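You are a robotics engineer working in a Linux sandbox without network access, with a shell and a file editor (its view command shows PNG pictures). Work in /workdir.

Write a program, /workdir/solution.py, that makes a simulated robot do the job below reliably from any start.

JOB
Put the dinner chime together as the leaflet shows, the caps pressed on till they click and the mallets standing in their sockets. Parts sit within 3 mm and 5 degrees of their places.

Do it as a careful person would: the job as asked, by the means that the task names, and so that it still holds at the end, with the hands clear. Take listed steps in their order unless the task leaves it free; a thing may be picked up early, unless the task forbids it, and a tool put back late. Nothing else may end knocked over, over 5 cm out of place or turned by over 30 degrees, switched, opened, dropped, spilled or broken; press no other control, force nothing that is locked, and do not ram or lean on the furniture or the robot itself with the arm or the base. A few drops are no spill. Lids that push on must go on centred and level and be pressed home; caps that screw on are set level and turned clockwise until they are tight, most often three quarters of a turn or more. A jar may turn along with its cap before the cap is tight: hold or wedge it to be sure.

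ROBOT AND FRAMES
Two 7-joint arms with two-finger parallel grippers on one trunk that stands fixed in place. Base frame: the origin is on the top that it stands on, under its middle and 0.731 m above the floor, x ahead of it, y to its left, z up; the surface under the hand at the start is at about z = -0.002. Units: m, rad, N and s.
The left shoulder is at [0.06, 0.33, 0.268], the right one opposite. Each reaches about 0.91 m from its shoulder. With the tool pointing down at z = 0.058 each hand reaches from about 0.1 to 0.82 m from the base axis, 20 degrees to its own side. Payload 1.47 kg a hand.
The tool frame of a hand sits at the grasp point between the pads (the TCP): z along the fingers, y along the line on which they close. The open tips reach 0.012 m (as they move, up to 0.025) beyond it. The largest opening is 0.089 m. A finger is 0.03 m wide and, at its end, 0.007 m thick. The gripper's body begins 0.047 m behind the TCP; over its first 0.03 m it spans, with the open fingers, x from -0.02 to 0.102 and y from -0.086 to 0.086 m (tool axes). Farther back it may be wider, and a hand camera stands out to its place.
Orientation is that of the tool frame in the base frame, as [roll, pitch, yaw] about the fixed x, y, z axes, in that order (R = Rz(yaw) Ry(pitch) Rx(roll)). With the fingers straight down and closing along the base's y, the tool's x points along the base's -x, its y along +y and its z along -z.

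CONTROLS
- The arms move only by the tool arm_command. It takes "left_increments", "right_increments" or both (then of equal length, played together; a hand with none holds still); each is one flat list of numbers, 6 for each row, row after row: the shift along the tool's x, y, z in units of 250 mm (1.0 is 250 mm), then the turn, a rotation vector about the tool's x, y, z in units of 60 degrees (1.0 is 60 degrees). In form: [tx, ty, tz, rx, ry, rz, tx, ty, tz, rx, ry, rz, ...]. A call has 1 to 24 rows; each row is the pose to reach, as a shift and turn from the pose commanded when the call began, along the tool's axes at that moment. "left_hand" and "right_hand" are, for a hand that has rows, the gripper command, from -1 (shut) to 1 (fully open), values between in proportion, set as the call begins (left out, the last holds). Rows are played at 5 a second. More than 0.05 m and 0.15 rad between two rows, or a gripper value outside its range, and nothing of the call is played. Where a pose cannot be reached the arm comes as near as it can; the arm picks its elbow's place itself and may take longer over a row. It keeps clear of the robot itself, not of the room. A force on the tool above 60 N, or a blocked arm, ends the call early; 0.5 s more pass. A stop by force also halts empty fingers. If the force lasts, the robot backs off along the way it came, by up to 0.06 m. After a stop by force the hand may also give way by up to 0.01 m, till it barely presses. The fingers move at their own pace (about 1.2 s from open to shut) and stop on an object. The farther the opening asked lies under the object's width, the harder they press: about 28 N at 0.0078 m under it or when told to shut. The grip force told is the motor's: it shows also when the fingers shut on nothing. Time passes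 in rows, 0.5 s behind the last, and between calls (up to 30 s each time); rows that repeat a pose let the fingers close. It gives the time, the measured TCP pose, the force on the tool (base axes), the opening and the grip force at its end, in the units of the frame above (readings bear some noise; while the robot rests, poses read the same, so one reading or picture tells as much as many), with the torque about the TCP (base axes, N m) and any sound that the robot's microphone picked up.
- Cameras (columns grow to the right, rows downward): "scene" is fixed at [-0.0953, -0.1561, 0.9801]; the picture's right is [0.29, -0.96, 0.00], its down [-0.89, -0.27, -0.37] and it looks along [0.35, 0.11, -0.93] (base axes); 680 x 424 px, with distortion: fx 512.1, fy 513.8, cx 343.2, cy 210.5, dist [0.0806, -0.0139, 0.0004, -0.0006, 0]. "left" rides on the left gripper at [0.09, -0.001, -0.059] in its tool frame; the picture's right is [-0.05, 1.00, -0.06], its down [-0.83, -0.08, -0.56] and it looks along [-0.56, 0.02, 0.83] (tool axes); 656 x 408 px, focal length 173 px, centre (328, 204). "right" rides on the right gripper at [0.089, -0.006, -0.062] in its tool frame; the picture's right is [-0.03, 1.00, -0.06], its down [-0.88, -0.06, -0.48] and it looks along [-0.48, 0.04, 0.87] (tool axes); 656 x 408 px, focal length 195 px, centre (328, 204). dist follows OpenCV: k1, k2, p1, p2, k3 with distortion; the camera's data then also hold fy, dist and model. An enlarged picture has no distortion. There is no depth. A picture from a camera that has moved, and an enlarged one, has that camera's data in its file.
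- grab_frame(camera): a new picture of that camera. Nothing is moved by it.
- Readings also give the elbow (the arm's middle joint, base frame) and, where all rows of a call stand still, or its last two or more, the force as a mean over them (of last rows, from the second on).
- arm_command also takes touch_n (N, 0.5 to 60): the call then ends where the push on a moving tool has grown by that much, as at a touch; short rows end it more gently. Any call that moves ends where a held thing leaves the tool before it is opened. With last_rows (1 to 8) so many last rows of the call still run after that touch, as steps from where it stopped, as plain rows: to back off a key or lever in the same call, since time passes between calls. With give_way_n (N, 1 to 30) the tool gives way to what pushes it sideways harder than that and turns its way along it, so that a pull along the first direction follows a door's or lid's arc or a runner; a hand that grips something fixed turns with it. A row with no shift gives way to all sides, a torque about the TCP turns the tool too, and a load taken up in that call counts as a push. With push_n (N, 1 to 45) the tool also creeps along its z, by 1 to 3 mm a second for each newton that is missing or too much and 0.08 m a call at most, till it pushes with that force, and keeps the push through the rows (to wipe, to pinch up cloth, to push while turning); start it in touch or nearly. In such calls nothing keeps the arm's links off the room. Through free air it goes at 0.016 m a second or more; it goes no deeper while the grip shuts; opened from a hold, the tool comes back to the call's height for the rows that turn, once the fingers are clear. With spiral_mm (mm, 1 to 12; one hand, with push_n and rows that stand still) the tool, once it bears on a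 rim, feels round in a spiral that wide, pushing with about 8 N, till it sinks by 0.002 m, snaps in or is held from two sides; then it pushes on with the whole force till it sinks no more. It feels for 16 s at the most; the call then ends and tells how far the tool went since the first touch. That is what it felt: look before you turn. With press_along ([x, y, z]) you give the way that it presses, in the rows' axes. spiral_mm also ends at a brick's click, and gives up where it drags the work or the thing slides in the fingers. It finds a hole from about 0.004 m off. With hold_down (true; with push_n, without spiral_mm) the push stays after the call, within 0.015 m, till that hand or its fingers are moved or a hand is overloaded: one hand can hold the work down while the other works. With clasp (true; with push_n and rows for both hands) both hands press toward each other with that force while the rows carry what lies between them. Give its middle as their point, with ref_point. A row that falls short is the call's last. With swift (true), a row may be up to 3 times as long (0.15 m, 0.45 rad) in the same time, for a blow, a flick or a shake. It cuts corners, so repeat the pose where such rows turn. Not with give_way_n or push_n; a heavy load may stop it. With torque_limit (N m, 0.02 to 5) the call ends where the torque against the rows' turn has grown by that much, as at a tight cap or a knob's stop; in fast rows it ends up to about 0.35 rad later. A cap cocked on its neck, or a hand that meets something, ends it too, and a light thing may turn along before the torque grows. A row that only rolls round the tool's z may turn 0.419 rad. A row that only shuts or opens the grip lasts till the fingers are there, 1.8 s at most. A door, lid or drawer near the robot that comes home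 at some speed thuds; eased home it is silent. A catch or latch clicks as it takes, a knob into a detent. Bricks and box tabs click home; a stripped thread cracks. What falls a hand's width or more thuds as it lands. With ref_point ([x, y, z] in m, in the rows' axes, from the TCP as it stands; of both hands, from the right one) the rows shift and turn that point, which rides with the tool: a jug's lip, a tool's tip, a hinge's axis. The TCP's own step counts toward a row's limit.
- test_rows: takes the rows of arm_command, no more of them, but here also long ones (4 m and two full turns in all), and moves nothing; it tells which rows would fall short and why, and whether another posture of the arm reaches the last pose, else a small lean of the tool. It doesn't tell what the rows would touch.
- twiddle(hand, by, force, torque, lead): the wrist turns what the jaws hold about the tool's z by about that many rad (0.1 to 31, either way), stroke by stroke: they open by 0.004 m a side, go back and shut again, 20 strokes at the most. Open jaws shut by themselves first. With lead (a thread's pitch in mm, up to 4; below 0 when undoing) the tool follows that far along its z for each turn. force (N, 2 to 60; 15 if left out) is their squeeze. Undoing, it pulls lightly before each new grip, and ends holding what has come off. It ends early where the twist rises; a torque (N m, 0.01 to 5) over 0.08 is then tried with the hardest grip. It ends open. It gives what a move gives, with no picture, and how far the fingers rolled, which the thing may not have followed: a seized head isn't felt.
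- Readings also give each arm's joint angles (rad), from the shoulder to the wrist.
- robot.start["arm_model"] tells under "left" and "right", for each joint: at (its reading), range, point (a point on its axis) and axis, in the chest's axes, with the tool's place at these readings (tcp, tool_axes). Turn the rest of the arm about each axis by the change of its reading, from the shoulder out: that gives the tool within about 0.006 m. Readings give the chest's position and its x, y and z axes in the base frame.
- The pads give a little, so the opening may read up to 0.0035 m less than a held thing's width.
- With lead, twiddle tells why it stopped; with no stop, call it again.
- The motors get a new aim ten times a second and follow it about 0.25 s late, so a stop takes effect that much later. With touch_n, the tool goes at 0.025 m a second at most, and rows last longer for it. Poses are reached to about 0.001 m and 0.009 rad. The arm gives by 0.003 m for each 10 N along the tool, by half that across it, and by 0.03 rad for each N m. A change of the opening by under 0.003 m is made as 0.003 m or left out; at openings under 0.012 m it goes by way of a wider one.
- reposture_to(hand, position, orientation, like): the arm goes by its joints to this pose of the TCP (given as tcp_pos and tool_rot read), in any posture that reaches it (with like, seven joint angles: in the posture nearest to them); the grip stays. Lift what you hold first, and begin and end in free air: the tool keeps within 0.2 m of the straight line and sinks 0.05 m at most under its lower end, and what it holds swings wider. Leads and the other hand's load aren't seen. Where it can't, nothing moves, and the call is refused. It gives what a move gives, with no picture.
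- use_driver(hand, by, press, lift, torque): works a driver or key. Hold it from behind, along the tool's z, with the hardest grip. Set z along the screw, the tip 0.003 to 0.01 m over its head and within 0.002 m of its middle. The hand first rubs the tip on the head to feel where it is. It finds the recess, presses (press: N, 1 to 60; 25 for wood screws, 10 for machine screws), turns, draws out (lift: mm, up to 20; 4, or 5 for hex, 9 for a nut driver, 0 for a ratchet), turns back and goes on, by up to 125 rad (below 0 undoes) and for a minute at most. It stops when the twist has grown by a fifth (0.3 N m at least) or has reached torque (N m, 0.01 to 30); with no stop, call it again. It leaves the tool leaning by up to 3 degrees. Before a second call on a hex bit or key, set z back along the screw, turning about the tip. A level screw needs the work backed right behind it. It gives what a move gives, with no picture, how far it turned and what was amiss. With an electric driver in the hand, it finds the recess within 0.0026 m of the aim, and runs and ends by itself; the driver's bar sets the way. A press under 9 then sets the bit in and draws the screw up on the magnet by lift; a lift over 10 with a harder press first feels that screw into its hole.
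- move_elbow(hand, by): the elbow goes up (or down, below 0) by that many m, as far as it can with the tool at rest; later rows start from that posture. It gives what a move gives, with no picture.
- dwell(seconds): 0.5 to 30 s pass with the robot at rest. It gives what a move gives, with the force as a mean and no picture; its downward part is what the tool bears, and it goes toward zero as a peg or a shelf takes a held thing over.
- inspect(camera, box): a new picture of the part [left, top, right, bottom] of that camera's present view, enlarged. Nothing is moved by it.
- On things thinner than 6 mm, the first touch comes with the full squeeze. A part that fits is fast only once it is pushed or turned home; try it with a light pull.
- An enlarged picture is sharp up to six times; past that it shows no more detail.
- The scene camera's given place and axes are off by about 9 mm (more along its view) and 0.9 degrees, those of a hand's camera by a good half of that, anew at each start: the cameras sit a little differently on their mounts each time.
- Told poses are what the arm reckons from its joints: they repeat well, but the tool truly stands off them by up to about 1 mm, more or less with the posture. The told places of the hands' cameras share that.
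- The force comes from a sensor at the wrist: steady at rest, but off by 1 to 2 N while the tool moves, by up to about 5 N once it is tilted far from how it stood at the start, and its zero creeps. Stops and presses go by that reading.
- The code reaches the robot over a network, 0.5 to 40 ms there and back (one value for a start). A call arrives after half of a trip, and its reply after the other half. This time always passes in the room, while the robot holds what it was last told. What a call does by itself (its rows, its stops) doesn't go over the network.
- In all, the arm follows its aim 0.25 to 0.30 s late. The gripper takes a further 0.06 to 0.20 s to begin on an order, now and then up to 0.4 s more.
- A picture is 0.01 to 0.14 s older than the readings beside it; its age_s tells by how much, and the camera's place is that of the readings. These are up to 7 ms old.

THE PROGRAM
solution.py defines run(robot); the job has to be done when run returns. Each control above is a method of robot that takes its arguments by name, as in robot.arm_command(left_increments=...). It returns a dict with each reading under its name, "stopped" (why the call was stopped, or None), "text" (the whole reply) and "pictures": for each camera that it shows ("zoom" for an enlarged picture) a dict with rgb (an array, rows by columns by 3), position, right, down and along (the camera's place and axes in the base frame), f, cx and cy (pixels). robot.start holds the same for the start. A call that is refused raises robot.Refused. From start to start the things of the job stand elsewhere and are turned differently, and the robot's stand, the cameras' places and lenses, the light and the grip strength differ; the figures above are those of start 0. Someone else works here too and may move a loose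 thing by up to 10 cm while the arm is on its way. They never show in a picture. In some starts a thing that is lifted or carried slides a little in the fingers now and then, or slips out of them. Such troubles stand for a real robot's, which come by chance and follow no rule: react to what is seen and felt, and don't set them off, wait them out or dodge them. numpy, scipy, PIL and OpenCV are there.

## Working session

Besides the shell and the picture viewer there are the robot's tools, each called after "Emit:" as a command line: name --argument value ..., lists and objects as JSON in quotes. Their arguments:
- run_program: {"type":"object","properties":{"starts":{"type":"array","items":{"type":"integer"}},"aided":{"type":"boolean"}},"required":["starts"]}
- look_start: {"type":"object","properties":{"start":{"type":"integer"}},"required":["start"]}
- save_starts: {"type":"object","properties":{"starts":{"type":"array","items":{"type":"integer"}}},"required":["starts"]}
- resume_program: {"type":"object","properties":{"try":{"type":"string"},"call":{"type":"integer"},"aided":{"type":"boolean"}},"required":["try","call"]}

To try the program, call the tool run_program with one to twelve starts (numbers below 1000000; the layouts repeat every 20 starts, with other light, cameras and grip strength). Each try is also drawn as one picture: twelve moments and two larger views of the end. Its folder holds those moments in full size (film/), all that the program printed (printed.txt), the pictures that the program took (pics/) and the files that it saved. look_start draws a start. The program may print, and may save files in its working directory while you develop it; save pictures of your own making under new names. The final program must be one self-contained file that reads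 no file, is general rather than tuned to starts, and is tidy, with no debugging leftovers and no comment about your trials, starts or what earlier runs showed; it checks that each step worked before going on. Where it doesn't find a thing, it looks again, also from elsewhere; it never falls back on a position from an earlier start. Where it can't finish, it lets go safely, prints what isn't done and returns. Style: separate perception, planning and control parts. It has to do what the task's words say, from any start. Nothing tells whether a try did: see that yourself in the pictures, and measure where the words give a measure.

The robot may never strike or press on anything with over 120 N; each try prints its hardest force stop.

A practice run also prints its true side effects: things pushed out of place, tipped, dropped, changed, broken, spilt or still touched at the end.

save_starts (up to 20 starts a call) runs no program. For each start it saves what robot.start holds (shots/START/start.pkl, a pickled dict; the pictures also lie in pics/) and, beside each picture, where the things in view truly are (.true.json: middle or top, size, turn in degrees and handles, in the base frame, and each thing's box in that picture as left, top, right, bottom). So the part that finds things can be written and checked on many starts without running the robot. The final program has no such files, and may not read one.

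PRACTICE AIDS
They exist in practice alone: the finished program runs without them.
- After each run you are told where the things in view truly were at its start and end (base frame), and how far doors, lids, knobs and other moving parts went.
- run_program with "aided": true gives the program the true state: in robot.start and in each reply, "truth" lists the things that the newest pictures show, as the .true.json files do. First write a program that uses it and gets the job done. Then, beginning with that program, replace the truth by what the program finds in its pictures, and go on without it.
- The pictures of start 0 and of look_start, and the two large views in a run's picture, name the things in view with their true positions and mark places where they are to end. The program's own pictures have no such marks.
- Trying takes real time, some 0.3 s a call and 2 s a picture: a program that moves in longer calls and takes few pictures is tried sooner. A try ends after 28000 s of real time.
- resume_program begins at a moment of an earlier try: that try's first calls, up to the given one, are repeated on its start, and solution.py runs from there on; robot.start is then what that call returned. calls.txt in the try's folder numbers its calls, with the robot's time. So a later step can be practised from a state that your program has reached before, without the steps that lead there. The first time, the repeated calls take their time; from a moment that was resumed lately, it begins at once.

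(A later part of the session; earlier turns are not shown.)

```bash
cd /workdir/dev; ls; wc -l src/*.py; ls /workdir; ls /workdir/runs | tail -20
```

```text
a.png
b.png
ba0.pkl
ba0.py
build.sh
buildh.sh
cal0.pkl
cal1.pkl
cal2.pkl
cal3.pkl
cal4.pkl
cal5.pkl
cal6.pkl
cal7.pkl
cal8.pkl
cal9.pkl
e1.py
e20.py
e21.py
e22.py
e23.py
e24.py
e25.py
e26.py
e27.py
e28.py
e29.py
e30.py
e31.py
e32.py
e33.py
e34.py
e35.py
e36.py
e37.py
e38.py
e39.py
e40.py
e41.py
e42.py
e43.py
e44.py
e45.py
ed.py
flip.py
geo.py
harness.py
leaf.pkl
lg.sh
lib0.py
m0.png
m1.png
m2.png
m3.png
m4.png
meas.py
mont.py
o_left0.png
o_left4.png
o_right0.png
o_right4.png
off.py
rep.py
resume.py
sol.py
src
src_v1
src_v2
t1.py
t2.py
t20.py
t21.py
t22.py
t23.py
t24.py
t25.py
t26.py
t27.py
t28.py
t29.py
t3.py
t30.py
t31.py
t32.py
t33.py
t34.py
t35.py
t36.py
t37.py
t38.py
t39.py
t4.py
t40.py
t41.py
t42.py
t43.py
t44.py
t45.py
t46.py
t47.py
t48.py
t49.py
t5.py
t50.py
t51.py
t52.py
t6.py
t7.py
t8.py
x1.py
   230 src/00_head.py
   609 src/10_perception.py
    94 src/20_obstacles.py
   475 src/30_planning.py
   690 src/40_control.py
    87 src/90_debug.py
  2185 total
dev
pics
runs
shots
solution.py
start0
023_start16
023_start18
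023_start19
023_start7
024_start102
024_start104
024_start105
025_start122
025_start123
026_start105
027_start102
028_start104
029_start107
029_start108
029_start109
029_start110
030_start128
031_start128
032_start142
033_start142
```

```bash
cd /workdir/dev; cat src/00_head.py src/10_perception.py
```

```text
"""Puts the dinner chime together: four tone bars, four caps and two mallets.

The file has four parts: the shapes of the kit and the hand, perception (pictures
to poses), planning (poses to tool paths) and control (moves, checks, retries).
Units are m, rad and N; places are in the base frame unless said otherwise.
"""
from contextlib import suppress
from copy import copy
from dataclasses import dataclass, replace
from functools import cache, partial
from itertools import combinations, permutations, product

import cv2
import numpy as np
from scipy.ndimage import gaussian_filter1d
from scipy.sparse.csgraph import connected_components
from scipy.spatial import cKDTree
from scipy.spatial.transform import Rotation

MM = 0.001
DEG = np.pi / 180
EX, EY, UP = np.eye(3)
NO_POINTS = np.zeros((0, 3))


# =============================================================================
# Shapes
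# =============================================================================

def unit(v):
    return v / np.maximum(np.linalg.norm(v, axis=-1, keepdims=True), 1e-12)


def turn(vector):
    """The rotation matrix of a rotation vector."""
    return Rotation.from_rotvec(vector).as_matrix()


def turn_of(matrix):
    """The rotation vector of a rotation matrix."""
    return Rotation.from_matrix(matrix).as_rotvec()


def swing(a, b):
    """The least rotation that takes the unit vector a to b."""
    axis = np.cross(a, b)
    if np.linalg.norm(axis) < 1e-9:
        axis = np.cross(a, EX if abs(a[0]) < 0.9 else EY)
    return turn(unit(axis) * np.arccos(np.clip(a @ b, -1, 1)))


def bearing(v):
    """The angle of a vector about the vertical."""
    return np.arctan2(v[..., 1], v[..., 0])


def wrapped(angle):
    return (angle + np.pi) % (2 * np.pi) - np.pi


def distance(a, b):
    return np.linalg.norm(a - b, axis=-1)


def lattice(low, high, step):
    """Points all over the faces of a block."""
    lines = [np.linspace(a, b, int(np.ceil((b - a) / step)) + 1) for a, b in zip(low, high)]
    points = np.stack(np.meshgrid(*lines), axis=-1).reshape(-1, 3)
    return points[((points == low) | (points == high)).any(1)]


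def compass(n):
    """n level unit vectors, evenly spread."""
    angles = np.arange(n) * 2 * np.pi / n
    return np.column_stack([np.cos(angles), np.sin(angles), np.zeros(n)])


@dataclass(frozen=True, eq=False)
class Pose:
    p: np.ndarray
    R: np.ndarray

    def outer(self, points):
        """Points of this frame, told in the frame that it stands in."""
        return self.p + np.asarray(points) @ self.R.T

    def inner(self, points):
        return (np.asarray(points) - self.p) @ self.R

    def carrying(self, other):
        """A pose or part of this frame, told in the frame that it stands in."""
        return replace(other, p=self.outer(other.p), R=self.R @ other.R)

    def seeing(self, other):
        return replace(other, p=self.inner(other.p), R=self.R.T @ other.R)

    def shifted(self, by):
        return replace(self, p=self.p + by)


@dataclass(frozen=True, eq=False)
class Part(Pose):
    """A part of the kit. Its drawing is stretched by `wide` in x and y, by `tall` in z."""
    kind: str = ''
    wide: float = 1.0
    tall: float = 1.0
    match: float = 0.0

    @property
    def stretch(self):
        return np.array([self.wide, self.wide, self.tall]) * MM

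    def at(self, drawing_points):
        """Where points of the part's drawing are."""
        return self.outer(np.asarray(drawing_points) * self.stretch)

    @property
    def mark(self):
        """The point by which the part is spotted: a bar's spot, a cap's middle, a mallet's head."""
        return self.at((0, 0, HEAD_Z if self.kind == 'mallet' else 0))

    @property
    def girth(self):
        """Its width where the fingers take it."""
        return {'cap': 2 * CAP[0][1], 'mallet': 2 * SHAFT[-1][1]}.get(self.kind, BAR_WIDTH) * self.wide * MM

    @property
    def skin(self):
        return self.at(drawing_skin(self.kind))

    def overturned(self):
        """A bar or cap that fills the same space with its other face up."""
        return replace(self, p=self.at((0, 0, -BAR_THICK * (self.kind != 'cap'))), R=self.R * (1, -1, -1))


# The drawings are in mm. Box: origin in the middle of its top, y toward the tall pins.
BOX_HALF = (118, 85)
BOX_HEIGHT = 44
FELT_TOP, SHORT_PIN_TOP, TALL_PIN_TOP = 6, 15, 25
SOCKETS, SOCKET_DEPTH = ((100, 60, 2), (100, -20, 2)), 32
# Bars, in the leaflet's order: origin in the middle of the spotted face, x along them.
# Their holes fit only the pair of pins that stands at their slot's x.
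BAR_LENGTH = {'red': 190, 'yellow': 168, 'green': 150, 'blue': 134}
SLOT_X = {'red': -90, 'yellow': -38, 'green': 14, 'blue': 66}
HOLE_X = {colour: 0.276 * length for colour, length in BAR_LENGTH.items()}
BAR_WIDTH, BAR_THICK = 30, 8
BAR_HALF = {colour: (length / 2, BAR_WIDTH / 2) for colour, length in BAR_LENGTH.items()}
# Turned parts, as (z, radius). Cap: origin in its middle, open toward -z.
# Mallet: origin at the end of its shaft.
CAP = ((-7.5, 8), (5, 8), (7.5, 6))
SHAFT = ((0, 2.8), (1.5, 4), (136, 4))
HEAD = ((136, 5.8), (140, 11.8), (152, 12), (157, 10.5), (160, 5.7))
HEAD_Z = 148
PIN_END = ((TALL_PIN_TOP - 9, 2.5), (TALL_PIN_TOP - 2, 2.5), (TALL_PIN_TOP, 1.3))
LEAFLET_WIDTH = 440


@dataclass(frozen=True)
class Seat:
    """Where a part's origin ends in the box's drawing, how far above that it first meets the box,
    and within what height of it the part has surely gone in."""
    name: str
    kind: str
    place: tuple
    entry: float
    slack: float

    def part(self, box, spin=0.0):
        return Part(box.at(self.place), box.R @ turn(UP * (np.pi / 2 + spin)), self.kind, box.wide, box.tall)


BAR_SEATS = [Seat(f'the {colour} bar', colour, (x, 0, FELT_TOP + BAR_THICK), TALL_PIN_TOP - FELT_TOP, 4.5)
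             for colour, x in SLOT_X.items()]
CAP_SEATS = [Seat(f'the cap of the {colour} bar', 'cap', (x, HOLE_X[colour], 23.6), 9, 3.6)
             for colour, x in SLOT_X.items()]
MALLET_SEATS = [Seat(f'the {which} mallet', 'mallet', (x, y, z - SOCKET_DEPTH), SOCKET_DEPTH, 10)
                for which, (x, y, z) in zip(('first', 'second'), SOCKETS)]
SEATS = BAR_SEATS + CAP_SEATS + MALLET_SEATS


@cache
def drawing_skin(kind):
    """Points close together all over a part's drawing; of the box, over what faces up."""
    def block(low, high):
        return lattice(low, high, 1.2)

    def turned(profile):
        z, radius = np.transpose([(profile[0][0], 0), *profile, (profile[-1][0], 0)])
        way = np.append(0, np.cumsum(np.hypot(np.diff(z), np.diff(radius))))
        return np.concatenate([compass(48) * np.interp(s, way, radius) + UP * np.interp(s, way, z)
                               for s in np.arange(0, way[-1], 1.2)])

    if kind == 'box':
        x, y = np.add(BOX_HALF, 4)
        pins = [turned(((FELT_TOP, 10), (FELT_TOP, 2.5), (top, 2.5))) + (SLOT_X[colour], sign * HOLE_X[colour], 0)
                for colour, (sign, top) in product(SLOT_X, ((-1, SHORT_PIN_TOP), (1, TALL_PIN_TOP)))]
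        return np.concatenate([block((-x, -y, 0), (x, y, 0))] + pins)
    if kind in BAR_LENGTH:
        x, y = BAR_HALF[kind]
        return block((-x, -y, -BAR_THICK), (x, y, 0))
    return turned(CAP if kind == 'cap' else SHAFT + HEAD)


MAX_OPENING = 0.089
PAD_HALF = 0.015
# Behind the fingers, in the tool frame: the camera, its stalk, the motor and the wrist.
WRIST_BLOCKS = np.array([((0.075, -0.026, -0.095), (0.120, 0.022, -0.050)),
                         ((0.020, -0.015, -0.150), (0.115, 0.015, -0.090)),
                         ((-0.038, -0.053, -0.150), (0.038, 0.053, -0.080)),
                         ((-0.050, -0.050, -0.290), (0.050, 0.050, -0.150))])


def finger_reach(width):
    """How far the finger tips stand beyond the TCP at this opening."""
    return np.sqrt(0.055 ** 2 - (width / 2 - 0.009) ** 2) - 0.030


def hand_blocks(width):
    """The hand as blocks (low corner, high corner) in the tool frame, finger ends first."""
    tip, gap = finger_reach(width), width / 2
    finger = [((-0.015, gap, tip - 0.038), (0.015, gap + 0.007, tip)),
              ((-0.007, gap + 0.005, tip - 0.052), (0.007, gap + 0.014, tip - 0.007)),
              ((-0.015, gap, -0.047), (0.015, gap + 0.018, tip - 0.038)),
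              ((-0.015, gap, -0.062), (0.015, gap + 0.046, tip - 0.056))]
    blocks = []
    for low, high in finger:
        blocks += [(low, high), ((low[0], -high[1], low[2]), (high[0], -low[1], high[2]))]
    return np.array(blocks + [((-0.021, -0.053, -0.080), (0.021, 0.053, -0.047))])


# =============================================================================
# Perception: cameras
# =============================================================================

WORK_AREA = ((0.0, -0.66), (0.66, 0.66))


def camera_pose(picture):
    u, _, vt = np.linalg.svd(np.column_stack([picture[k] for k in ('right', 'down', 'along')]))
    return Pose(np.array(picture['position'], float), u @ vt)


class Camera:
    """A hand's camera: its mount as told, the error of that, and its white balance."""

    def __init__(self, picture, tool):
        self.told_mount = tool.seeing(camera_pose(picture))
        self.f = picture['f']
        self.size = np.array(picture['rgb'].shape[1::-1])
        self.error = np.zeros(6)
        self.white = np.ones(3, np.float32)

    def corrected(self, told):
        return told.carrying(Pose(self.error[:3], turn(self.error[3:])))

    @property
    def mount(self):
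        return self.corrected(self.told_mount)

    def window(self, tool, points):
        """The box of the picture that holds these points, for enlarging."""
        q = self.mount.inner(tool.inner(points))
        uv = np.clip(self.size / 2 + self.f * q[:, :2] / np.maximum(q[:, 2:], 0.01), 0, self.size)
        share = np.clip((np.ptp(uv, axis=0) / self.size).max(), 1 / 6, 1)
        half = share * self.size / 2
        middle = np.clip((uv.min(0) + uv.max(0)) / 2, half, self.size - half)
        return [int(round(x)) for x in np.r_[middle - half, middle + half]]

    def balance(self, view):
        """Takes the commonest tint of the work top for white."""
        colours, seen = view.sample(view.rgb.astype(np.float32), level_grid(*WORK_AREA, 0, 0.005))
        colours = colours[seen] + 1
        colours = colours[(colours.min(1) > np.median(colours.min(1))) & (colours.max(1) < 250)]
        if len(colours) > 100:
            self.white = np.median(colours / colours.mean(1, keepdims=True), axis=0)


def tint(name, colours):
    """How strongly these colours show the named material; higher is more so."""
    r, g, b = np.moveaxis(colours, -1, 0)
    total = r + g + b + 25
    if name == 'dark':
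        return -0.2 * np.log(colours.max(-1) + 12) - 0.6 * np.ptp(colours, axis=-1) / total
    if name == 'light':
        return 0.1 * np.log(total)
    if name == 'grey':
        return -np.ptp(colours, axis=-1) / total
    return {'red': lambda: r - np.maximum(g, b), 'yellow': lambda: np.minimum(r, g) - b,
            'green': lambda: g - np.maximum(r, b), 'blue': lambda: b - np.maximum(r, g),
            'warm': lambda: r - b}[name]() / total


class View:
    """A picture of a hand's camera, with what is needed to measure in it."""

    def __init__(self, picture, camera, tool, width):
        self.rgb, self.camera, self.tool, self.width = picture['rgb'], camera, tool, width
        self.told = camera_pose(picture)
        self.f = picture['f']
        self.centre = np.array([picture['cx'], picture['cy']]) - 0.5
        self.refresh()

    def refresh(self):
        """Takes over the camera's present calibration."""
        self.eye = self.camera.corrected(self.told)
        self.image = cv2.GaussianBlur(self.rgb.astype(np.float32), (0, 0), 0.7) / self.camera.white
        self.open = np.ones(self.rgb.shape[:2], np.uint8)
        for low, high in hand_blocks(self.width):
            self.cover(self.tool.outer(list(product(*zip(low - 0.7 * MM, high + 0.7 * MM)))))

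    def cover(self, points):
        """Marks as hidden what lies behind the convex hull of these points."""
        points = points[self.eye.inner(points)[:, 2] > 0.005]
        if len(points) > 2:
            cv2.fillConvexPoly(self.open, cv2.convexHull(self.project(points).round().astype(np.int32)), 0)

    def without(self, parts):
        """This view, with what lies behind these parts marked as hidden."""
        view = copy(self)
        view.open = self.open.copy()
        for part in parts:
            for piece in np.array_split(part.skin[::5], 4 if part.kind == 'mallet' else 1):
                view.cover(piece + 1 * MM * unit(piece - piece.mean(0)))
        return view

    def project(self, points):
        q = self.eye.inner(points)
        return self.centre + self.f * q[..., :2] / np.maximum(q[..., 2:], 1e-3)

    def pixels_per_metre(self, point):
        return self.f / max(self.eye.inner(point)[2], 0.03)

    def shows_detail(self, point):
        return self.pixels_per_metre(point) > 3 / MM

    def shows(self, points):
        """Which of these points are in plain sight."""
        u, v = self.project(points).round().astype(int).T
        inside = (u >= 0) & (u < self.open.shape[1]) & (v >= 0) & (v < self.open.shape[0])
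        inside[inside] = self.open[v[inside], u[inside]] > 0
        return inside

    def read(self, image, uv):
        """The image's values at a grid of pixels, and whether these are in plain sight."""
        uv = np.clip(uv, -1e4, 1e4).astype(np.float32)
        return (cv2.remap(image, uv, None, cv2.INTER_LINEAR, borderMode=cv2.BORDER_REPLICATE),
                cv2.remap(self.open, uv, None, cv2.INTER_NEAREST) > 0)

    def sample(self, image, points):
        return self.read(image, self.project(points))

    def tint_at(self, name, points):
        """The named tint at a grid of points; NaN where they are hidden."""
        colours, seen = self.sample(self.image, points)
        return np.where(seen, tint(name, colours), np.nan)

    def tinted(self, name, centre, radius, least):
        """Whether most of a level ring shows at least so much of the named tint."""
        return np.mean(self.tint_at(name, centre + radius * compass(12)[None]) > least) > 0.7


def level_grid(low, high, z, step):
    x, y = np.meshgrid(np.arange(low[0], high[0], step), np.arange(low[1], high[1], step))
    return np.stack([x, y, np.full_like(x, z)], axis=-1)


# =============================================================================
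# Perception: fitting a part's outline to the edges in pictures
# =============================================================================
# An outline is a list of strokes: (drawing points, points just ahead of them on
# the stroke, a point inside, the tints of which one is stronger inside, if any is known).

def circle_stroke(centre, radius, tints, n=32):
    rim = compass(n) * radius
    return centre + rim, centre + rim @ turn(0.02 * UP).T, np.array(centre, float), tints


< truncated lines 378-564 >
...nate([np.sum((view.project(now.at(points)) + own[:2] - edge) * normal, axis=1) + own[2]
                               for view, (points, edge, normal, _), own
                               in zip(views, traces, x[n:].reshape(-1, 3))])

    for k, reach in enumerate(reaches):
        guesses = hints if hints and k == 0 else [posed(x)] * len(views)
        traces = [trace_edges(guess, view, strokes_of(guess, view), reach)
                  for guess, view in zip(guesses, views)]
        found = np.concatenate([trace[3] for trace in traces])
        if found.sum() < 12:
            return replace(part, match=0.0)
        fine = np.concatenate([np.full(len(trace[3]), max(0.6, play * view.pixels_per_metre(part.mark)))
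                               for trace, view in zip(traces, views)])
        for _ in range(5):
            miss = misses(x)
            tolerance = np.maximum(fine, 1.5 * np.median(abs(miss[found])))
            weight = found / (1 + (miss / tolerance) ** 2) / fine ** 2
            slopes = np.column_stack([(misses(x + 0.01 * step) - miss) / 0.01 for step in np.diag(spread)])
            normal_matrix = slopes.T @ (slopes * weight[:, None]) + np.eye(len(x))
            x = x - spread * np.linalg.solve(normal_matrix, slopes.T @ (weight * miss) + x / spread)
    hits = np.split(found & (abs(misses(x)) < 2 * fine), np.cumsum([len(trace[3]) for trace in traces[:-1]]))
    hits.sort(key=lambda some: some.sum() / (len(some) + 20))
    return replace(posed(x), match=float(np.mean([some.sum() / max(len(some), 30) for some in hits[spare:]])))


# =============================================================================
# Perception: finding the parts
# =============================================================================

NEAR_SHIFTS = level_grid((-8 * MM, -8 * MM), (8 * MM, 8 * MM), 0, 0.7 * MM).reshape(-1, 3)


def round_things(view, name, z, inner, outer, least, area=WORK_AREA, gaps=1, hidden=-1):
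    """Places at height z where a tint is stronger at the radius `inner` than at `outer`, all round but for
    `gaps` of twelve directions; the clearest come first. Out of sight, it is taken to be stronger by `hidden`."""
    step = 1.25 * MM
    grid = level_grid(*area, z, step)
    colours, seen = view.sample(view.image, grid)
    level = tint(name, cv2.GaussianBlur(colours, (0, 0), 0.9))

    def ring(image, radius):
        return np.array([np.roll(image, np.round(-d[1::-1] * radius / step).astype(int), (0, 1))
                         for d in compass(12)])

    contrast = np.where(ring(seen, outer), ring(level, inner) - ring(level, outer), hidden).astype(np.float32)
    worst = np.partition(contrast, gaps, axis=0)[gaps]
    score = cv2.GaussianBlur(np.maximum(worst, 0) * seen, (0, 0), 1.2)
    rows, columns = np.nonzero((score == cv2.dilate(score, np.ones((11, 11)))) & (score > least))
    order = np.argsort(-score[rows, columns])[:14]
    return grid[rows[order], columns[order]]


def find_box(view, like=None, covered=()):
    """The chime box, known by its two brass sockets and its row of sound holes or bars."""
    z = like.p[2] if like else BOX_HEIGHT * MM - 0.004
    rings = round_things(view, 'yellow', z + 2 * MM, 7.5 * MM, 14 * MM, 0.02, gaps=2)
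    span = np.subtract(*SOCKETS)
    wood = np.array([[(x, y, 0) for x in (-64, -12, 40, 104) for y in (-74, -48, 20)]])
    best = None
    for a, b in permutations(rings, 2):
        wide = np.linalg.norm(a - b) / (np.linalg.norm(span) * MM)
        if not 0.8 < wide < 1.3:
            continue
        box = Part(np.zeros(3), turn(UP * (bearing(a - b) - np.pi / 2)), 'box', wide, like.tall if like else 1.0)
        box = box.shifted(a - box.at(SOCKETS[0]))
        if np.mean(view.tint_at('red', box.at(wood)) > 0.03) < 0.5:
            continue
        doubt = (0.01, 0.01, 1 * MM, 0, 0, 0.1, 0.002 if like else 0.1, 0)
        box = fit(replace(box, wide=(like or box).wide), [view], doubt, (5 * MM, 3 * MM, 1.5 * MM),
                  partial(box_strokes, covered=covered, with_bars=True), hints=[box])
        if box.match > (best.match if best else 0.5):
            best = box
    return best


def tracked(box, covered, views, close_views=()):
    """The box where these views show it; None if they tell that it isn't about where it was."""
    all_strokes = partial(box_strokes, covered=covered, with_bars=True)
    if sum(view.shows(box.at(stroke[0])).sum() for view in views for stroke in all_strokes(box, view)) < 40:
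        return box
    rough = fit(box, views, (2 * MM, 2 * MM, 0, 0, 0, 1 * DEG, 0, 0), (3 * MM, 2 * MM, 1.2 * MM),
                all_strokes, spare=len(views) // 2, play=0.4 * MM)
    if rough.match < 0.6:
        return None
    views = [*views, *close_views]
    fine = fit(rough, views, (0.6 * MM, 0.6 * MM, 0, 0, 0, 0.2 * DEG, 0, 0), (1 * MM, 0.7 * MM, 0.5 * MM),
               partial(box_strokes, covered=covered), spare=len(views) // 2)
    return fine if fine.match > 0.6 else rough


def calibrated(cameras, views):
    """Fits these cameras' errors to views of the empty box, and gives the box; None if the views disagree."""
    hints = {view: box for view in views if (box := find_box(view))}
    if any(sum(view.camera is camera for view in hints) < 3 for camera in cameras):
        return None
    doubt = (0.02, 0.02, 0.02, 0, 0, 0.1, 0.1, 0)
    box = max(hints.values(), key=lambda box: box.match)
    box = fit(box, list(hints), doubt, (2 * MM, 2 * MM), cameras=cameras, hints=list(hints.values()))
    for view in views:
        view.refresh()
    box = fit(box, views, doubt, (4 * MM, 2 * MM, 1 * MM, 1 * MM), cameras=cameras)
    return box if box.match > 0.8 else None


def deepened(part, pivot, view, views, kit):
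    """A part that one view shows, moved along the line of sight to where the others show it too."""
    ray = (pivot - view.eye.p) / (pivot - view.eye.p)[2]
    rises = kit.p[2] + np.arange(-BOX_HEIGHT + 4, 50) * MM * kit.tall - pivot[2]
    return aligned(part, views, rises[:, None] * ray, pivot=pivot, strokes=1)


def bar_at(colour, place, by_hole, view, views, kit):
    """The bar whose spot, or one of whose holes, a view seems to show at this place."""
    if not (view.tinted('grey', place, (7 if by_hole else 12) * MM, -0.09)
            and (by_hole or view.tinted(colour, place, 4 * MM, 0.02))):
        return None
    bar = Part(place, np.eye(3), colour, kit.wide, kit.tall)
    bar, anchor = (bar.overturned(), (HOLE_X[colour], 0, -BAR_THICK)) if by_hole else (bar, (0, 0, 0))
    bar = deepened(bar.shifted(place - bar.at(anchor)), place, view, views, kit)
    if bar.match < 0.4:
        return None
    angles = list(product(np.arange(0, 360 if by_hole else 180, 1.5), np.arange(-30, 31, 6)))
    bar = aligned(bar, views, turns=Rotation.from_euler('ZY', angles, True).as_rotvec(), pivot=bar.at(anchor))
    bar = aligned(bar, views, turns=np.arange(-36, 37, 6)[:, None] * DEG * bar.R[:, 0], pivot=bar.at(anchor))
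    bar = measured(bar, views)
    if by_hole and any(other.tinted(colour, bar.overturned().p, 4 * MM, 0.05) for other in views):
        return bar.overturned()
    return bar


def mallet_at(place, view, views, kit):
    """The mallet whose red head a view seems to show at this place, on a pale wooden shaft."""
    ways = compass(360)
    shafts = place + ways[:, None] * np.linspace(20, HEAD_Z - 20, 40)[:, None] * MM * kit.tall
    aside = np.cross(UP, ways)[:, None] * 8 * MM
    ridge = view.tint_at('yellow', shafts) - np.maximum(view.tint_at('yellow', shafts + aside),
                                                        view.tint_at('yellow', shafts - aside))
    score = gaussian_filter1d(np.clip(np.nan_to_num(ridge) / 0.06, 0, 1).mean(1), 1, mode='wrap')
    if score.max() < 0.3 or not view.tinted('red', place, 7 * MM, 0.08):
        return None
    mallet = Part(place, swing(UP, -ways[score.argmax()]), 'mallet', kit.wide, kit.tall)
    mallet = aligned(mallet.shifted(place - mallet.mark), [view], NEAR_SHIFTS / 2, strokes=1)
    mallet = deepened(mallet, mallet.mark, view, views, kit)
    if mallet.match < 0.4:
        return None
    sight = unit(mallet.mark - view.eye.p)
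    axes = np.array([sight, unit(np.cross(sight, mallet.R[:, 2]))])
    mallet = aligned(mallet, views, turns=list(product(np.arange(-2, 2.1, 0.5), range(-36, 37))) @ axes * DEG)
    mallet = max((measured(guess, views) for guess in (mallet, with_shaft_end(mallet, views))), key=lambda m: m.match)
    return mallet if sum(other.tinted('red', mallet.mark, 8 * MM, 0.08) for other in views) > 1 else None


def with_shaft_end(mallet, views):
    """The mallet, stretched from its head to where the wood of its shaft ends."""
    lengths = np.arange(0.12, 0.18, 0.5 * MM)
    wood = np.array([view.tint_at('yellow', (mallet.mark - lengths[:, None] * mallet.R[:, 2])[None])[0]
                     for view in views])
    fall = -np.nan_to_num(gaussian_filter1d(wood, 2.5, order=1)).sum(0)
    if fall.max() < 0.012:
        return mallet
    length = lengths[fall.argmax()]
    return replace(mallet, p=mallet.mark - length * mallet.R[:, 2], tall=length / (HEAD_Z * MM))


def cap_at(place, view, views, kit):
    """The black cap that a view seems to show at this place. Only close views tell which way up it is."""
    cap = aligned(Part(place, np.eye(3), 'cap', kit.wide, kit.tall), [view], NEAR_SHIFTS, strokes=1)
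    if cap.match < 0.4 or not view.tinted('grey', cap.p, 4 * MM, -0.08):
        return None
    cap = measured(deepened(cap, cap.p, view, views, kit), views)
    x, y, z = kit.inner(cap.p) / kit.stretch
    if cap.match < 0.25 or z < 4 - BOX_HEIGHT * (abs(x) > BOX_HALF[0] or abs(y) > BOX_HALF[1]):
        return None
    in_detail = view.shows_detail(cap.p)
    guesses = [cap.overturned().shifted(-2 * MM * UP)] * int(in_detail)
    if cap.match < (0.9 if in_detail else 0.8):
        ways = [unit(way + rise * UP) for rise in (0, -0.6, 0.6) for way in compass(12)]
        guesses += [replace(cap, R=swing(UP, way)) for way in ways[:None if in_detail else 6]]
    return max([cap] + [measured(guess, views) for guess in guesses], key=lambda c: c.match + 0.02 * (c is cap))


def measured(part, views):
    """The whole pose of a loose part that is roughly known. Two views have to show it."""
    turns_and_stretches = {'mallet': (0.1, 0.1, 0, 0, 0.03), 'cap': (0.1, 0.1, 0, 0.005, 0.01)}
    doubt = (5 * MM,) * 3 + turns_and_stretches.get(part.kind, (0.1, 0.1, 0.1, 0.002, 0))
    if part.kind == 'cap' and not views[0].shows_detail(part.p):
        doubt = doubt[:3] + (0.1 * (1 - part.R[2, 2]),) * 2 + (0,) * 3
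    return fit(part, views, doubt, (2.5 * MM, 1.5 * MM, 0.8 * MM), frame=Pose(part.mark, part.R),
               spare=len(views) - 2)


def find_parts(kind, views, kit, z, area, fallen=False):
    """The parts of a kind that lie in an area, about at the height z; the clearest come first.

    With `fallen`, bars may lie on their spots, and caps between things that the views mark as hiding.
    """
    parts = []
    for view in views:
        if kind == 'mallet':
            places = round_things(view, 'red', z, 6 * MM, 18 * MM * kit.wide, 0.03, area, gaps=3)
        elif kind == 'cap':
            places = round_things(view, 'dark', z, 4 * MM, 14 * MM * kit.wide, 0.035, area, 3, 0.1 * fallen)
        elif fallen:
            places = round_things(view, 'dark', z, 1 * MM, 6.5 * MM * kit.wide, 0.03, area, gaps=0)
        else:
            places = round_things(view, kind, z, 5 * MM, 12.5 * MM * kit.wide, 0.025, area)
        for place in places:
            sight = unit(place - view.eye.p)
            if any(np.linalg.norm(np.cross(sight, known.mark - place)) < 0.01 for known in parts):
                continue
            if kind in BAR_LENGTH:
                part = bar_at(kind, place, fallen, view, views, kit)
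            else:
                part = (cap_at if kind == 'cap' else mallet_at)(place, view, views, kit)
            if part and part.match > (0.75 if fallen else 0.78):
                parts.append(part)
            if parts and kind in BAR_LENGTH:
                return parts
    return distinct(parts)


def distinct(parts):
    """These parts, the clearest first, without those that would fill much the same space as a clearer one."""
    def overlap(a, b):
        return (distance(a.mark, b.mark) < 0.012
                or np.isfinite(cKDTree(a.skin).query(b.skin[::20], distance_upper_bound=2 * MM)[0]).mean() > 0.3)

    parts = sorted(parts, key=lambda part: -part.match)
    return [part for k, part in enumerate(parts) if not any(overlap(part, clearer) for clearer in parts[:k])]


def still_there(part, view, others):
    """Whether a view agrees with a part's pose, as far as the other parts leave it in sight."""
    view = view.without([other for other in others if other.skin[:, 2].mean() > part.skin[:, 2].mean()])
    if sum(view.shows(part.at(stroke[0])).sum() for stroke in outline(part, view)) < 30:
        return True
    seen = fit(part, [view], (2 * MM, 2 * MM, 0, 0, 0, 2 * DEG, 0, 0))
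    return seen.match > 0.55 and distance(seen.mark, part.mark) < 3.5 * MM


def held_part(part, view, pinch):
    """A part in the fingers. It may have slid down between the pads, or turned about the point `pinch`."""
    across = view.tool.R[:, 1]
    level = unit(np.cross(UP, across))
    frame = Pose(pinch, np.column_stack([level, across, np.cross(level, across)]))
    # A part's width in the picture says little about its distance, and a cap even gives in the grip.
    slide, swivel, doubt = {
        'cap': (0, 0, (0.4 * MM, 0.4 * MM, 1.2 * MM, 0.4 * DEG, 0.4 * DEG, 0.4 * DEG, 0.05, 0.05)),
        'mallet': (6, 0, (0.8 * MM, 0.3 * MM, 1.2 * MM, 0.3 * DEG, 1 * DEG, 0.3 * DEG, 0.05, 0)),
    }.get(part.kind, (18, 20, (1.2 * MM, 0.4 * MM, 1.2 * MM, 0.4 * DEG, 2 * DEG, 0.4 * DEG, 0, 0)))

    def refined(guess):
        seen = fit(guess, [view], doubt, (2 * MM, 1.2 * MM, 0.8 * MM), frame=frame)
        return replace(seen, wide=part.wide, tall=part.tall)

    unmoved = refined(part)
    if unmoved.match > 0.85:
        return unmoved
    shifts = list(product(np.arange(-slide, slide + 1, 1.5), [0], np.arange(-8, 13))) @ frame.R.T * MM
    moved = refined(aligned(part, [view], shifts, np.arange(-swivel, swivel + 1, 2)[:, None] * DEG * across, pinch))
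    return moved if moved.match > unmoved.match + 0.08 else unmoved


def sits(part, views):
    """Whether the views show a part in this pose on the box."""
    def above_socket(mallet, view):
        return [rest for stroke in outline(mallet, view) for rest in trimmed(stroke, stroke[0][:, 2] > SOCKET_DEPTH)]

    if part.kind == 'mallet':
        seen = fit(part, views, (0, 0, 3 * MM, 2 * DEG, 2 * DEG, 0, 0, 0), (6 * MM, 3 * MM, 1 * MM),
                   above_socket, spare=1)
    else:
        seen = fit(part, views, (2 * MM, 2 * MM, 2 * MM, 1 * DEG, 1 * DEG, 1 * DEG, 0, 0), spare=1)
    return seen.match > 0.5 and distance(seen.p, part.p) < 3 * MM and seen.R[2, 2] > np.cos(5 * DEG)
```

```bash
cd /workdir/dev; sed -n 140,340p src/10_perception.py
```

```text
# An outline is a list of strokes: (drawing points, points just ahead of them on
# the stroke, a point inside, the tints of which one is stronger inside, if any is known).

def circle_stroke(centre, radius, tints, n=32):
    rim = compass(n) * radius
    return centre + rim, centre + rim @ turn(0.02 * UP).T, np.array(centre, float), tints


def face_strokes(part, view, centre, half, tints, overhang=0.02):
    """The edges of a level face of a part's drawing behind which its sides are hidden."""
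    eye = part.inner(view.eye.p) / part.stretch - centre
    strokes = []
    for axis, sign in product((0, 1), (1, -1)):
        if half[axis] - sign * eye[axis] > overhang * abs(eye[2]):
            along = np.eye(3)[1 - axis]
            span = np.linspace(-0.9, 0.9, max(8, int(half[1 - axis] / 4))) * half[1 - axis]
            points = centre + sign * half[axis] * np.eye(3)[axis] + span[:, None] * along
            strokes.append((points, points + 0.2 * along, np.array(centre, float), tints))
    return strokes


def trimmed(stroke, keep):
    """A list that holds the stroke with only some of its points, or nothing if none is kept."""
    points, ahead, inside, tints = stroke
    return [(points[keep], ahead[keep], inside, tints)] if keep.any() else []


def turned_points(profile, n=48):
    return np.concatenate([compass(n) * radius + z * UP for z, radius in profile])


def silhouette_stroke(part, view, profile, tints, n):
    """The silhouette of a convex turned shape."""
    points = turned_points(profile)
    uv = view.project(part.at(points))
    hull = cv2.convexHull(uv.astype(np.float32), returnPoints=False).ravel()
    hull = np.append(hull, hull[0])
    way = np.append(0, np.cumsum(np.linalg.norm(np.diff(points[hull], axis=0), axis=1) ** 0.8))
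    marks = np.arange(n) / n * way[-1]
    here, ahead = (np.column_stack([np.interp(m, way, c) for c in points[hull].T])
                   for m in (marks, marks + 0.05))
    return here, ahead, points.mean(0), tints


def box_strokes(box, view, covered=(), with_bars=False):
    """The box's strokes while the slots `covered` bear their bars, which have some play there."""
    strokes = [circle_stroke(socket, 10, ['yellow', 'light']) for socket in SOCKETS]
    for colour, x in SLOT_X.items():
        if colour not in covered:
            strokes.append(circle_stroke((x, 0, 0), 10.8, ['grey']))
            continue
        if with_bars:
            spot = (x, 0, FELT_TOP + BAR_THICK)
            strokes += [circle_stroke(spot, 9, [])] + face_strokes(box, view, spot, BAR_HALF[colour][::-1], [])
        pin = np.array([x, HOLE_X[colour], 0])
        if view.shows_detail(box.at(pin)):
            points, ahead, inside, _ = silhouette_stroke(replace(box, p=box.at(pin)), view, PIN_END, [], 50)
            strokes += trimmed((points + pin, ahead + pin, inside + pin, []), points[:, 2] > PIN_END[0][0] + 0.5)
            strokes.append(circle_stroke(pin + TALL_PIN_TOP * UP, PIN_END[-1][1], [], 16))
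    eye = box.inner(view.eye.p) / box.stretch
    for stroke in face_strokes(box, view, (0, 0, 0), BOX_HALF, ['red'], overhang=0.15):
        free = np.ones(len(stroke[0]), bool)
        for colour, z in product(covered, (FELT_TOP, FELT_TOP + BAR_THICK)):
            sighted = stroke[0] + (eye - stroke[0]) * z / eye[2] - SLOT_X[colour] * EX
            free &= (abs(sighted[:, :2]) > np.add(BAR_HALF[colour][::-1], 3.5)).any(1)
        strokes += trimmed(stroke, free)
    return strokes


def mallet_strokes(mallet, view):
    """The silhouettes of head and shaft, but for where the one crosses the other."""
    def beside(stroke, profile):
        hull = cv2.convexHull(view.project(mallet.at(turned_points(profile))).astype(np.float32))
        return np.array([cv2.pointPolygonTest(hull, uv, True) < -2 for uv in view.project(mallet.at(stroke[0]))])

    head = silhouette_stroke(mallet, view, HEAD, ['red'], 60)
    shaft = silhouette_stroke(mallet, view, SHAFT, ['yellow', 'green'], 140)
    return trimmed(head, beside(head, SHAFT)) + trimmed(shaft, beside(shaft, HEAD))


def outline(part, view):
    """A part's strokes in this view, the one by which it is spotted first."""
    from_above = part.inner(view.eye.p)[2] > 0
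    if part.kind == 'box':
        return box_strokes(part, view)
    if part.kind == 'cap':
        z, radius = CAP[-1 if from_above else 0]
        end_face = [circle_stroke((0, 0, z), radius, [], 24)] * int(view.shows_detail(part.p))
        return [silhouette_stroke(part, view, CAP, ['dark', 'grey'], 80)] + end_face
    if part.kind == 'mallet':
        return mallet_strokes(part, view)
    z = 0 if from_above else -BAR_THICK
    return ([circle_stroke((0, 0, 0), 9, [])] * int(from_above)
            + [circle_stroke((sign * HOLE_X[part.kind], 0, z), 3.3, [], 24) for sign in (1, -1)]
            + face_strokes(part, view, (0, 0, z), BAR_HALF[part.kind], []))


def fitting_step(tints, inner, outer):
    """From 0 to 1, how well a step between these colours suits a stroke with these tints."""
    if not tints:
        return 1
    return np.clip(np.max([tint(name, inner) - tint(name, outer) for name in tints], axis=0) / 0.04, 0, 1)


def aligned(part, views, shifts=((0, 0, 0),), turns=((0, 0, 0),), pivot=None, strokes=None):
    """The part after that one of these shifts, and of these turns about a pivot, which puts
    most of its outline (or of so many of its strokes) on edges. Its `match` tells how much."""
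    pivot = part.mark if pivot is None else pivot
    shifts, turns = np.asarray(shifts), turn(turns)
    scores = []
    for view in views:
        score, count = 0, 0
        apart = max(1.2, 0.9 * MM * view.pixels_per_metre(pivot))
        for points, ahead, inside, tints in outline(part, view)[:strokes]:
            here, onward, middle = (view.project((part.at(np.atleast_2d(some)) - pivot) @ turns.transpose(0, 2, 1)
                                                 + pivot + shifts[:, None, None]) for some in (points, ahead, inside))
            uv, normal = (a.reshape(-1, len(points), 2) for a in (here, outward(here, onward, middle)))
            (inner, seen), (outer, _) = (view.read(view.image, uv + k * apart * normal) for k in (-1, 1))
            contrast = distance(inner, outer) / (np.linalg.norm(inner + outer, axis=-1) / 2 + 20)
            score += (np.tanh(contrast / 0.15) * fitting_step(tints, inner, outer) * seen).sum(1)
            count += len(points)
        scores.append(score / count)
    best = np.sum(scores, axis=0).argmax()
    move = Pose(pivot + shifts[best // len(turns)], turns[best % len(turns)])
    return replace(move.carrying(part.shifted(-pivot)), match=float(np.sort(scores, axis=0)[-2:, best][0]))


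def outward(uv, ahead, inside):
    """A stroke's outward normals in the picture."""
    normal = unit(ahead - uv)[..., ::-1] * (1, -1)
    return np.where(np.sum(normal * (uv - inside), axis=-1, keepdims=True) < 0, -normal, normal)


def trace_edges(part, view, strokes, reach):
    """Seeks an edge within `reach` across each point of the strokes.

    Gives, for the points in plain sight, the drawing points, the edges' pixels, the
    outward normals in the picture and whether an edge was found.
    """
    span = max(2.5, reach * view.pixels_per_metre(part.mark))
    offsets = np.arange(-np.ceil(span) - 3, np.ceil(span) + 3.1, 0.5)
    traced = []
    for points, ahead, inside, tints in strokes:
        uv, onward, middle = (view.project(part.at(some)) for some in (points, ahead, inside))
        along, normal = unit(onward - uv), outward(uv, onward, middle)
        grid = uv[:, None] + normal[:, None] * offsets[:, None]
        colours = np.mean([view.read(view.image, grid + k * along[:, None])[0] for k in (-1, 0, 1)], axis=0)
        seen = view.read(view.image, grid)[1]
        slope = np.linalg.norm(gaussian_filter1d(colours, 1.5, axis=1, order=1), axis=2)
        strength = slope / (np.linalg.norm(colours.mean(1), axis=1)[:, None] + 20)
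        merit = strength * np.exp(-0.5 * (offsets / span) ** 2)
        merit *= fitting_step(tints, np.roll(colours, 5, axis=1), np.roll(colours, -5, axis=1))
        merit *= (strength >= np.roll(strength, 1, axis=1)) & (strength > np.roll(strength, -1, axis=1))
        merit *= (abs(offsets) <= span) & np.roll(seen, 4, axis=1) & np.roll(seen, -4, axis=1)
        rows, best = np.arange(len(uv)), np.clip(merit.argmax(1), 1, len(offsets) - 2)
        before, peak, after = (strength[rows, best + k] for k in (-1, 0, 1))
        offset = offsets[best] + 0.25 * (after - before) / np.maximum(2 * peak - before - after, 1e-9)
        found = merit[rows, best] > 0.006
        plain = seen[:, abs(offsets) <= 2].all(1)
        edge = uv + normal * np.where(found, offset, 0)[:, None]
        traced.append((points[plain], edge[plain], normal[plain], found[plain]))
    return [np.concatenate(column) for column in zip(*traced)]


def fit(part, views, doubt, reaches=(3 * MM, 1.5 * MM, 0.8 * MM), strokes_of=outline, frame=None,
        cameras=(), hints=None, spare=0, play=0.15 * MM):
    """Moves a part till its outline lies on the edges in the views.

    `doubt` tells how far off it may be: three shifts and three turns in `frame` (the base's
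    axes at its origin, if none is given), then its two stretches. Each view may be off a
    little by itself. The errors of `cameras` are fitted too. `hints` tell where each view
    shows the part to begin with. The result's `match` is the share of the outline in sight
    that lies on an edge, within twice `play`, in all but the `spare` worst views.
    """
    frame = frame or Pose(part.p, np.eye(3))
    local = frame.seeing(part)
    spread = list(doubt) + ([4 * MM] * 3 + [0.6 * DEG] * 3) * len(cameras)
    n = len(spread)
    for view in views:
        scale = view.pixels_per_metre(part.mark) * MM
        spread += [0.25 * scale, 0.25 * scale, max(0.4, 0.1 * scale)]
    spread = np.maximum(spread, 1e-7)
    x = np.concatenate([np.zeros(8), *(camera.error for camera in cameras), np.zeros(3 * len(views))])

    def posed(x):
        for camera, error in zip(cameras, x[8:n].reshape(-1, 6)):
            camera.error = error.copy()
        for view in views if cameras else ():
            view.eye = view.camera.corrected(view.told)
        moved = frame.carrying(Pose(x[:3], turn(x[3:6])).carrying(local))
        return replace(moved, wide=part.wide + x[6], tall=part.tall + x[7])

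    def misses(x):
        now = posed(x)
        return np.concatenate([np.sum((view.project(now.at(points)) + own[:2] - edge) * normal, axis=1) + own[2]
                               for view, (points, edge, normal, _), own
                               in zip(views, traces, x[n:].reshape(-1, 3))])

    for k, reach in enumerate(reaches):
        guesses = hints if hints and k == 0 else [posed(x)] * len(views)
        traces = [trace_edges(guess, view, strokes_of(guess, view), reach)
```

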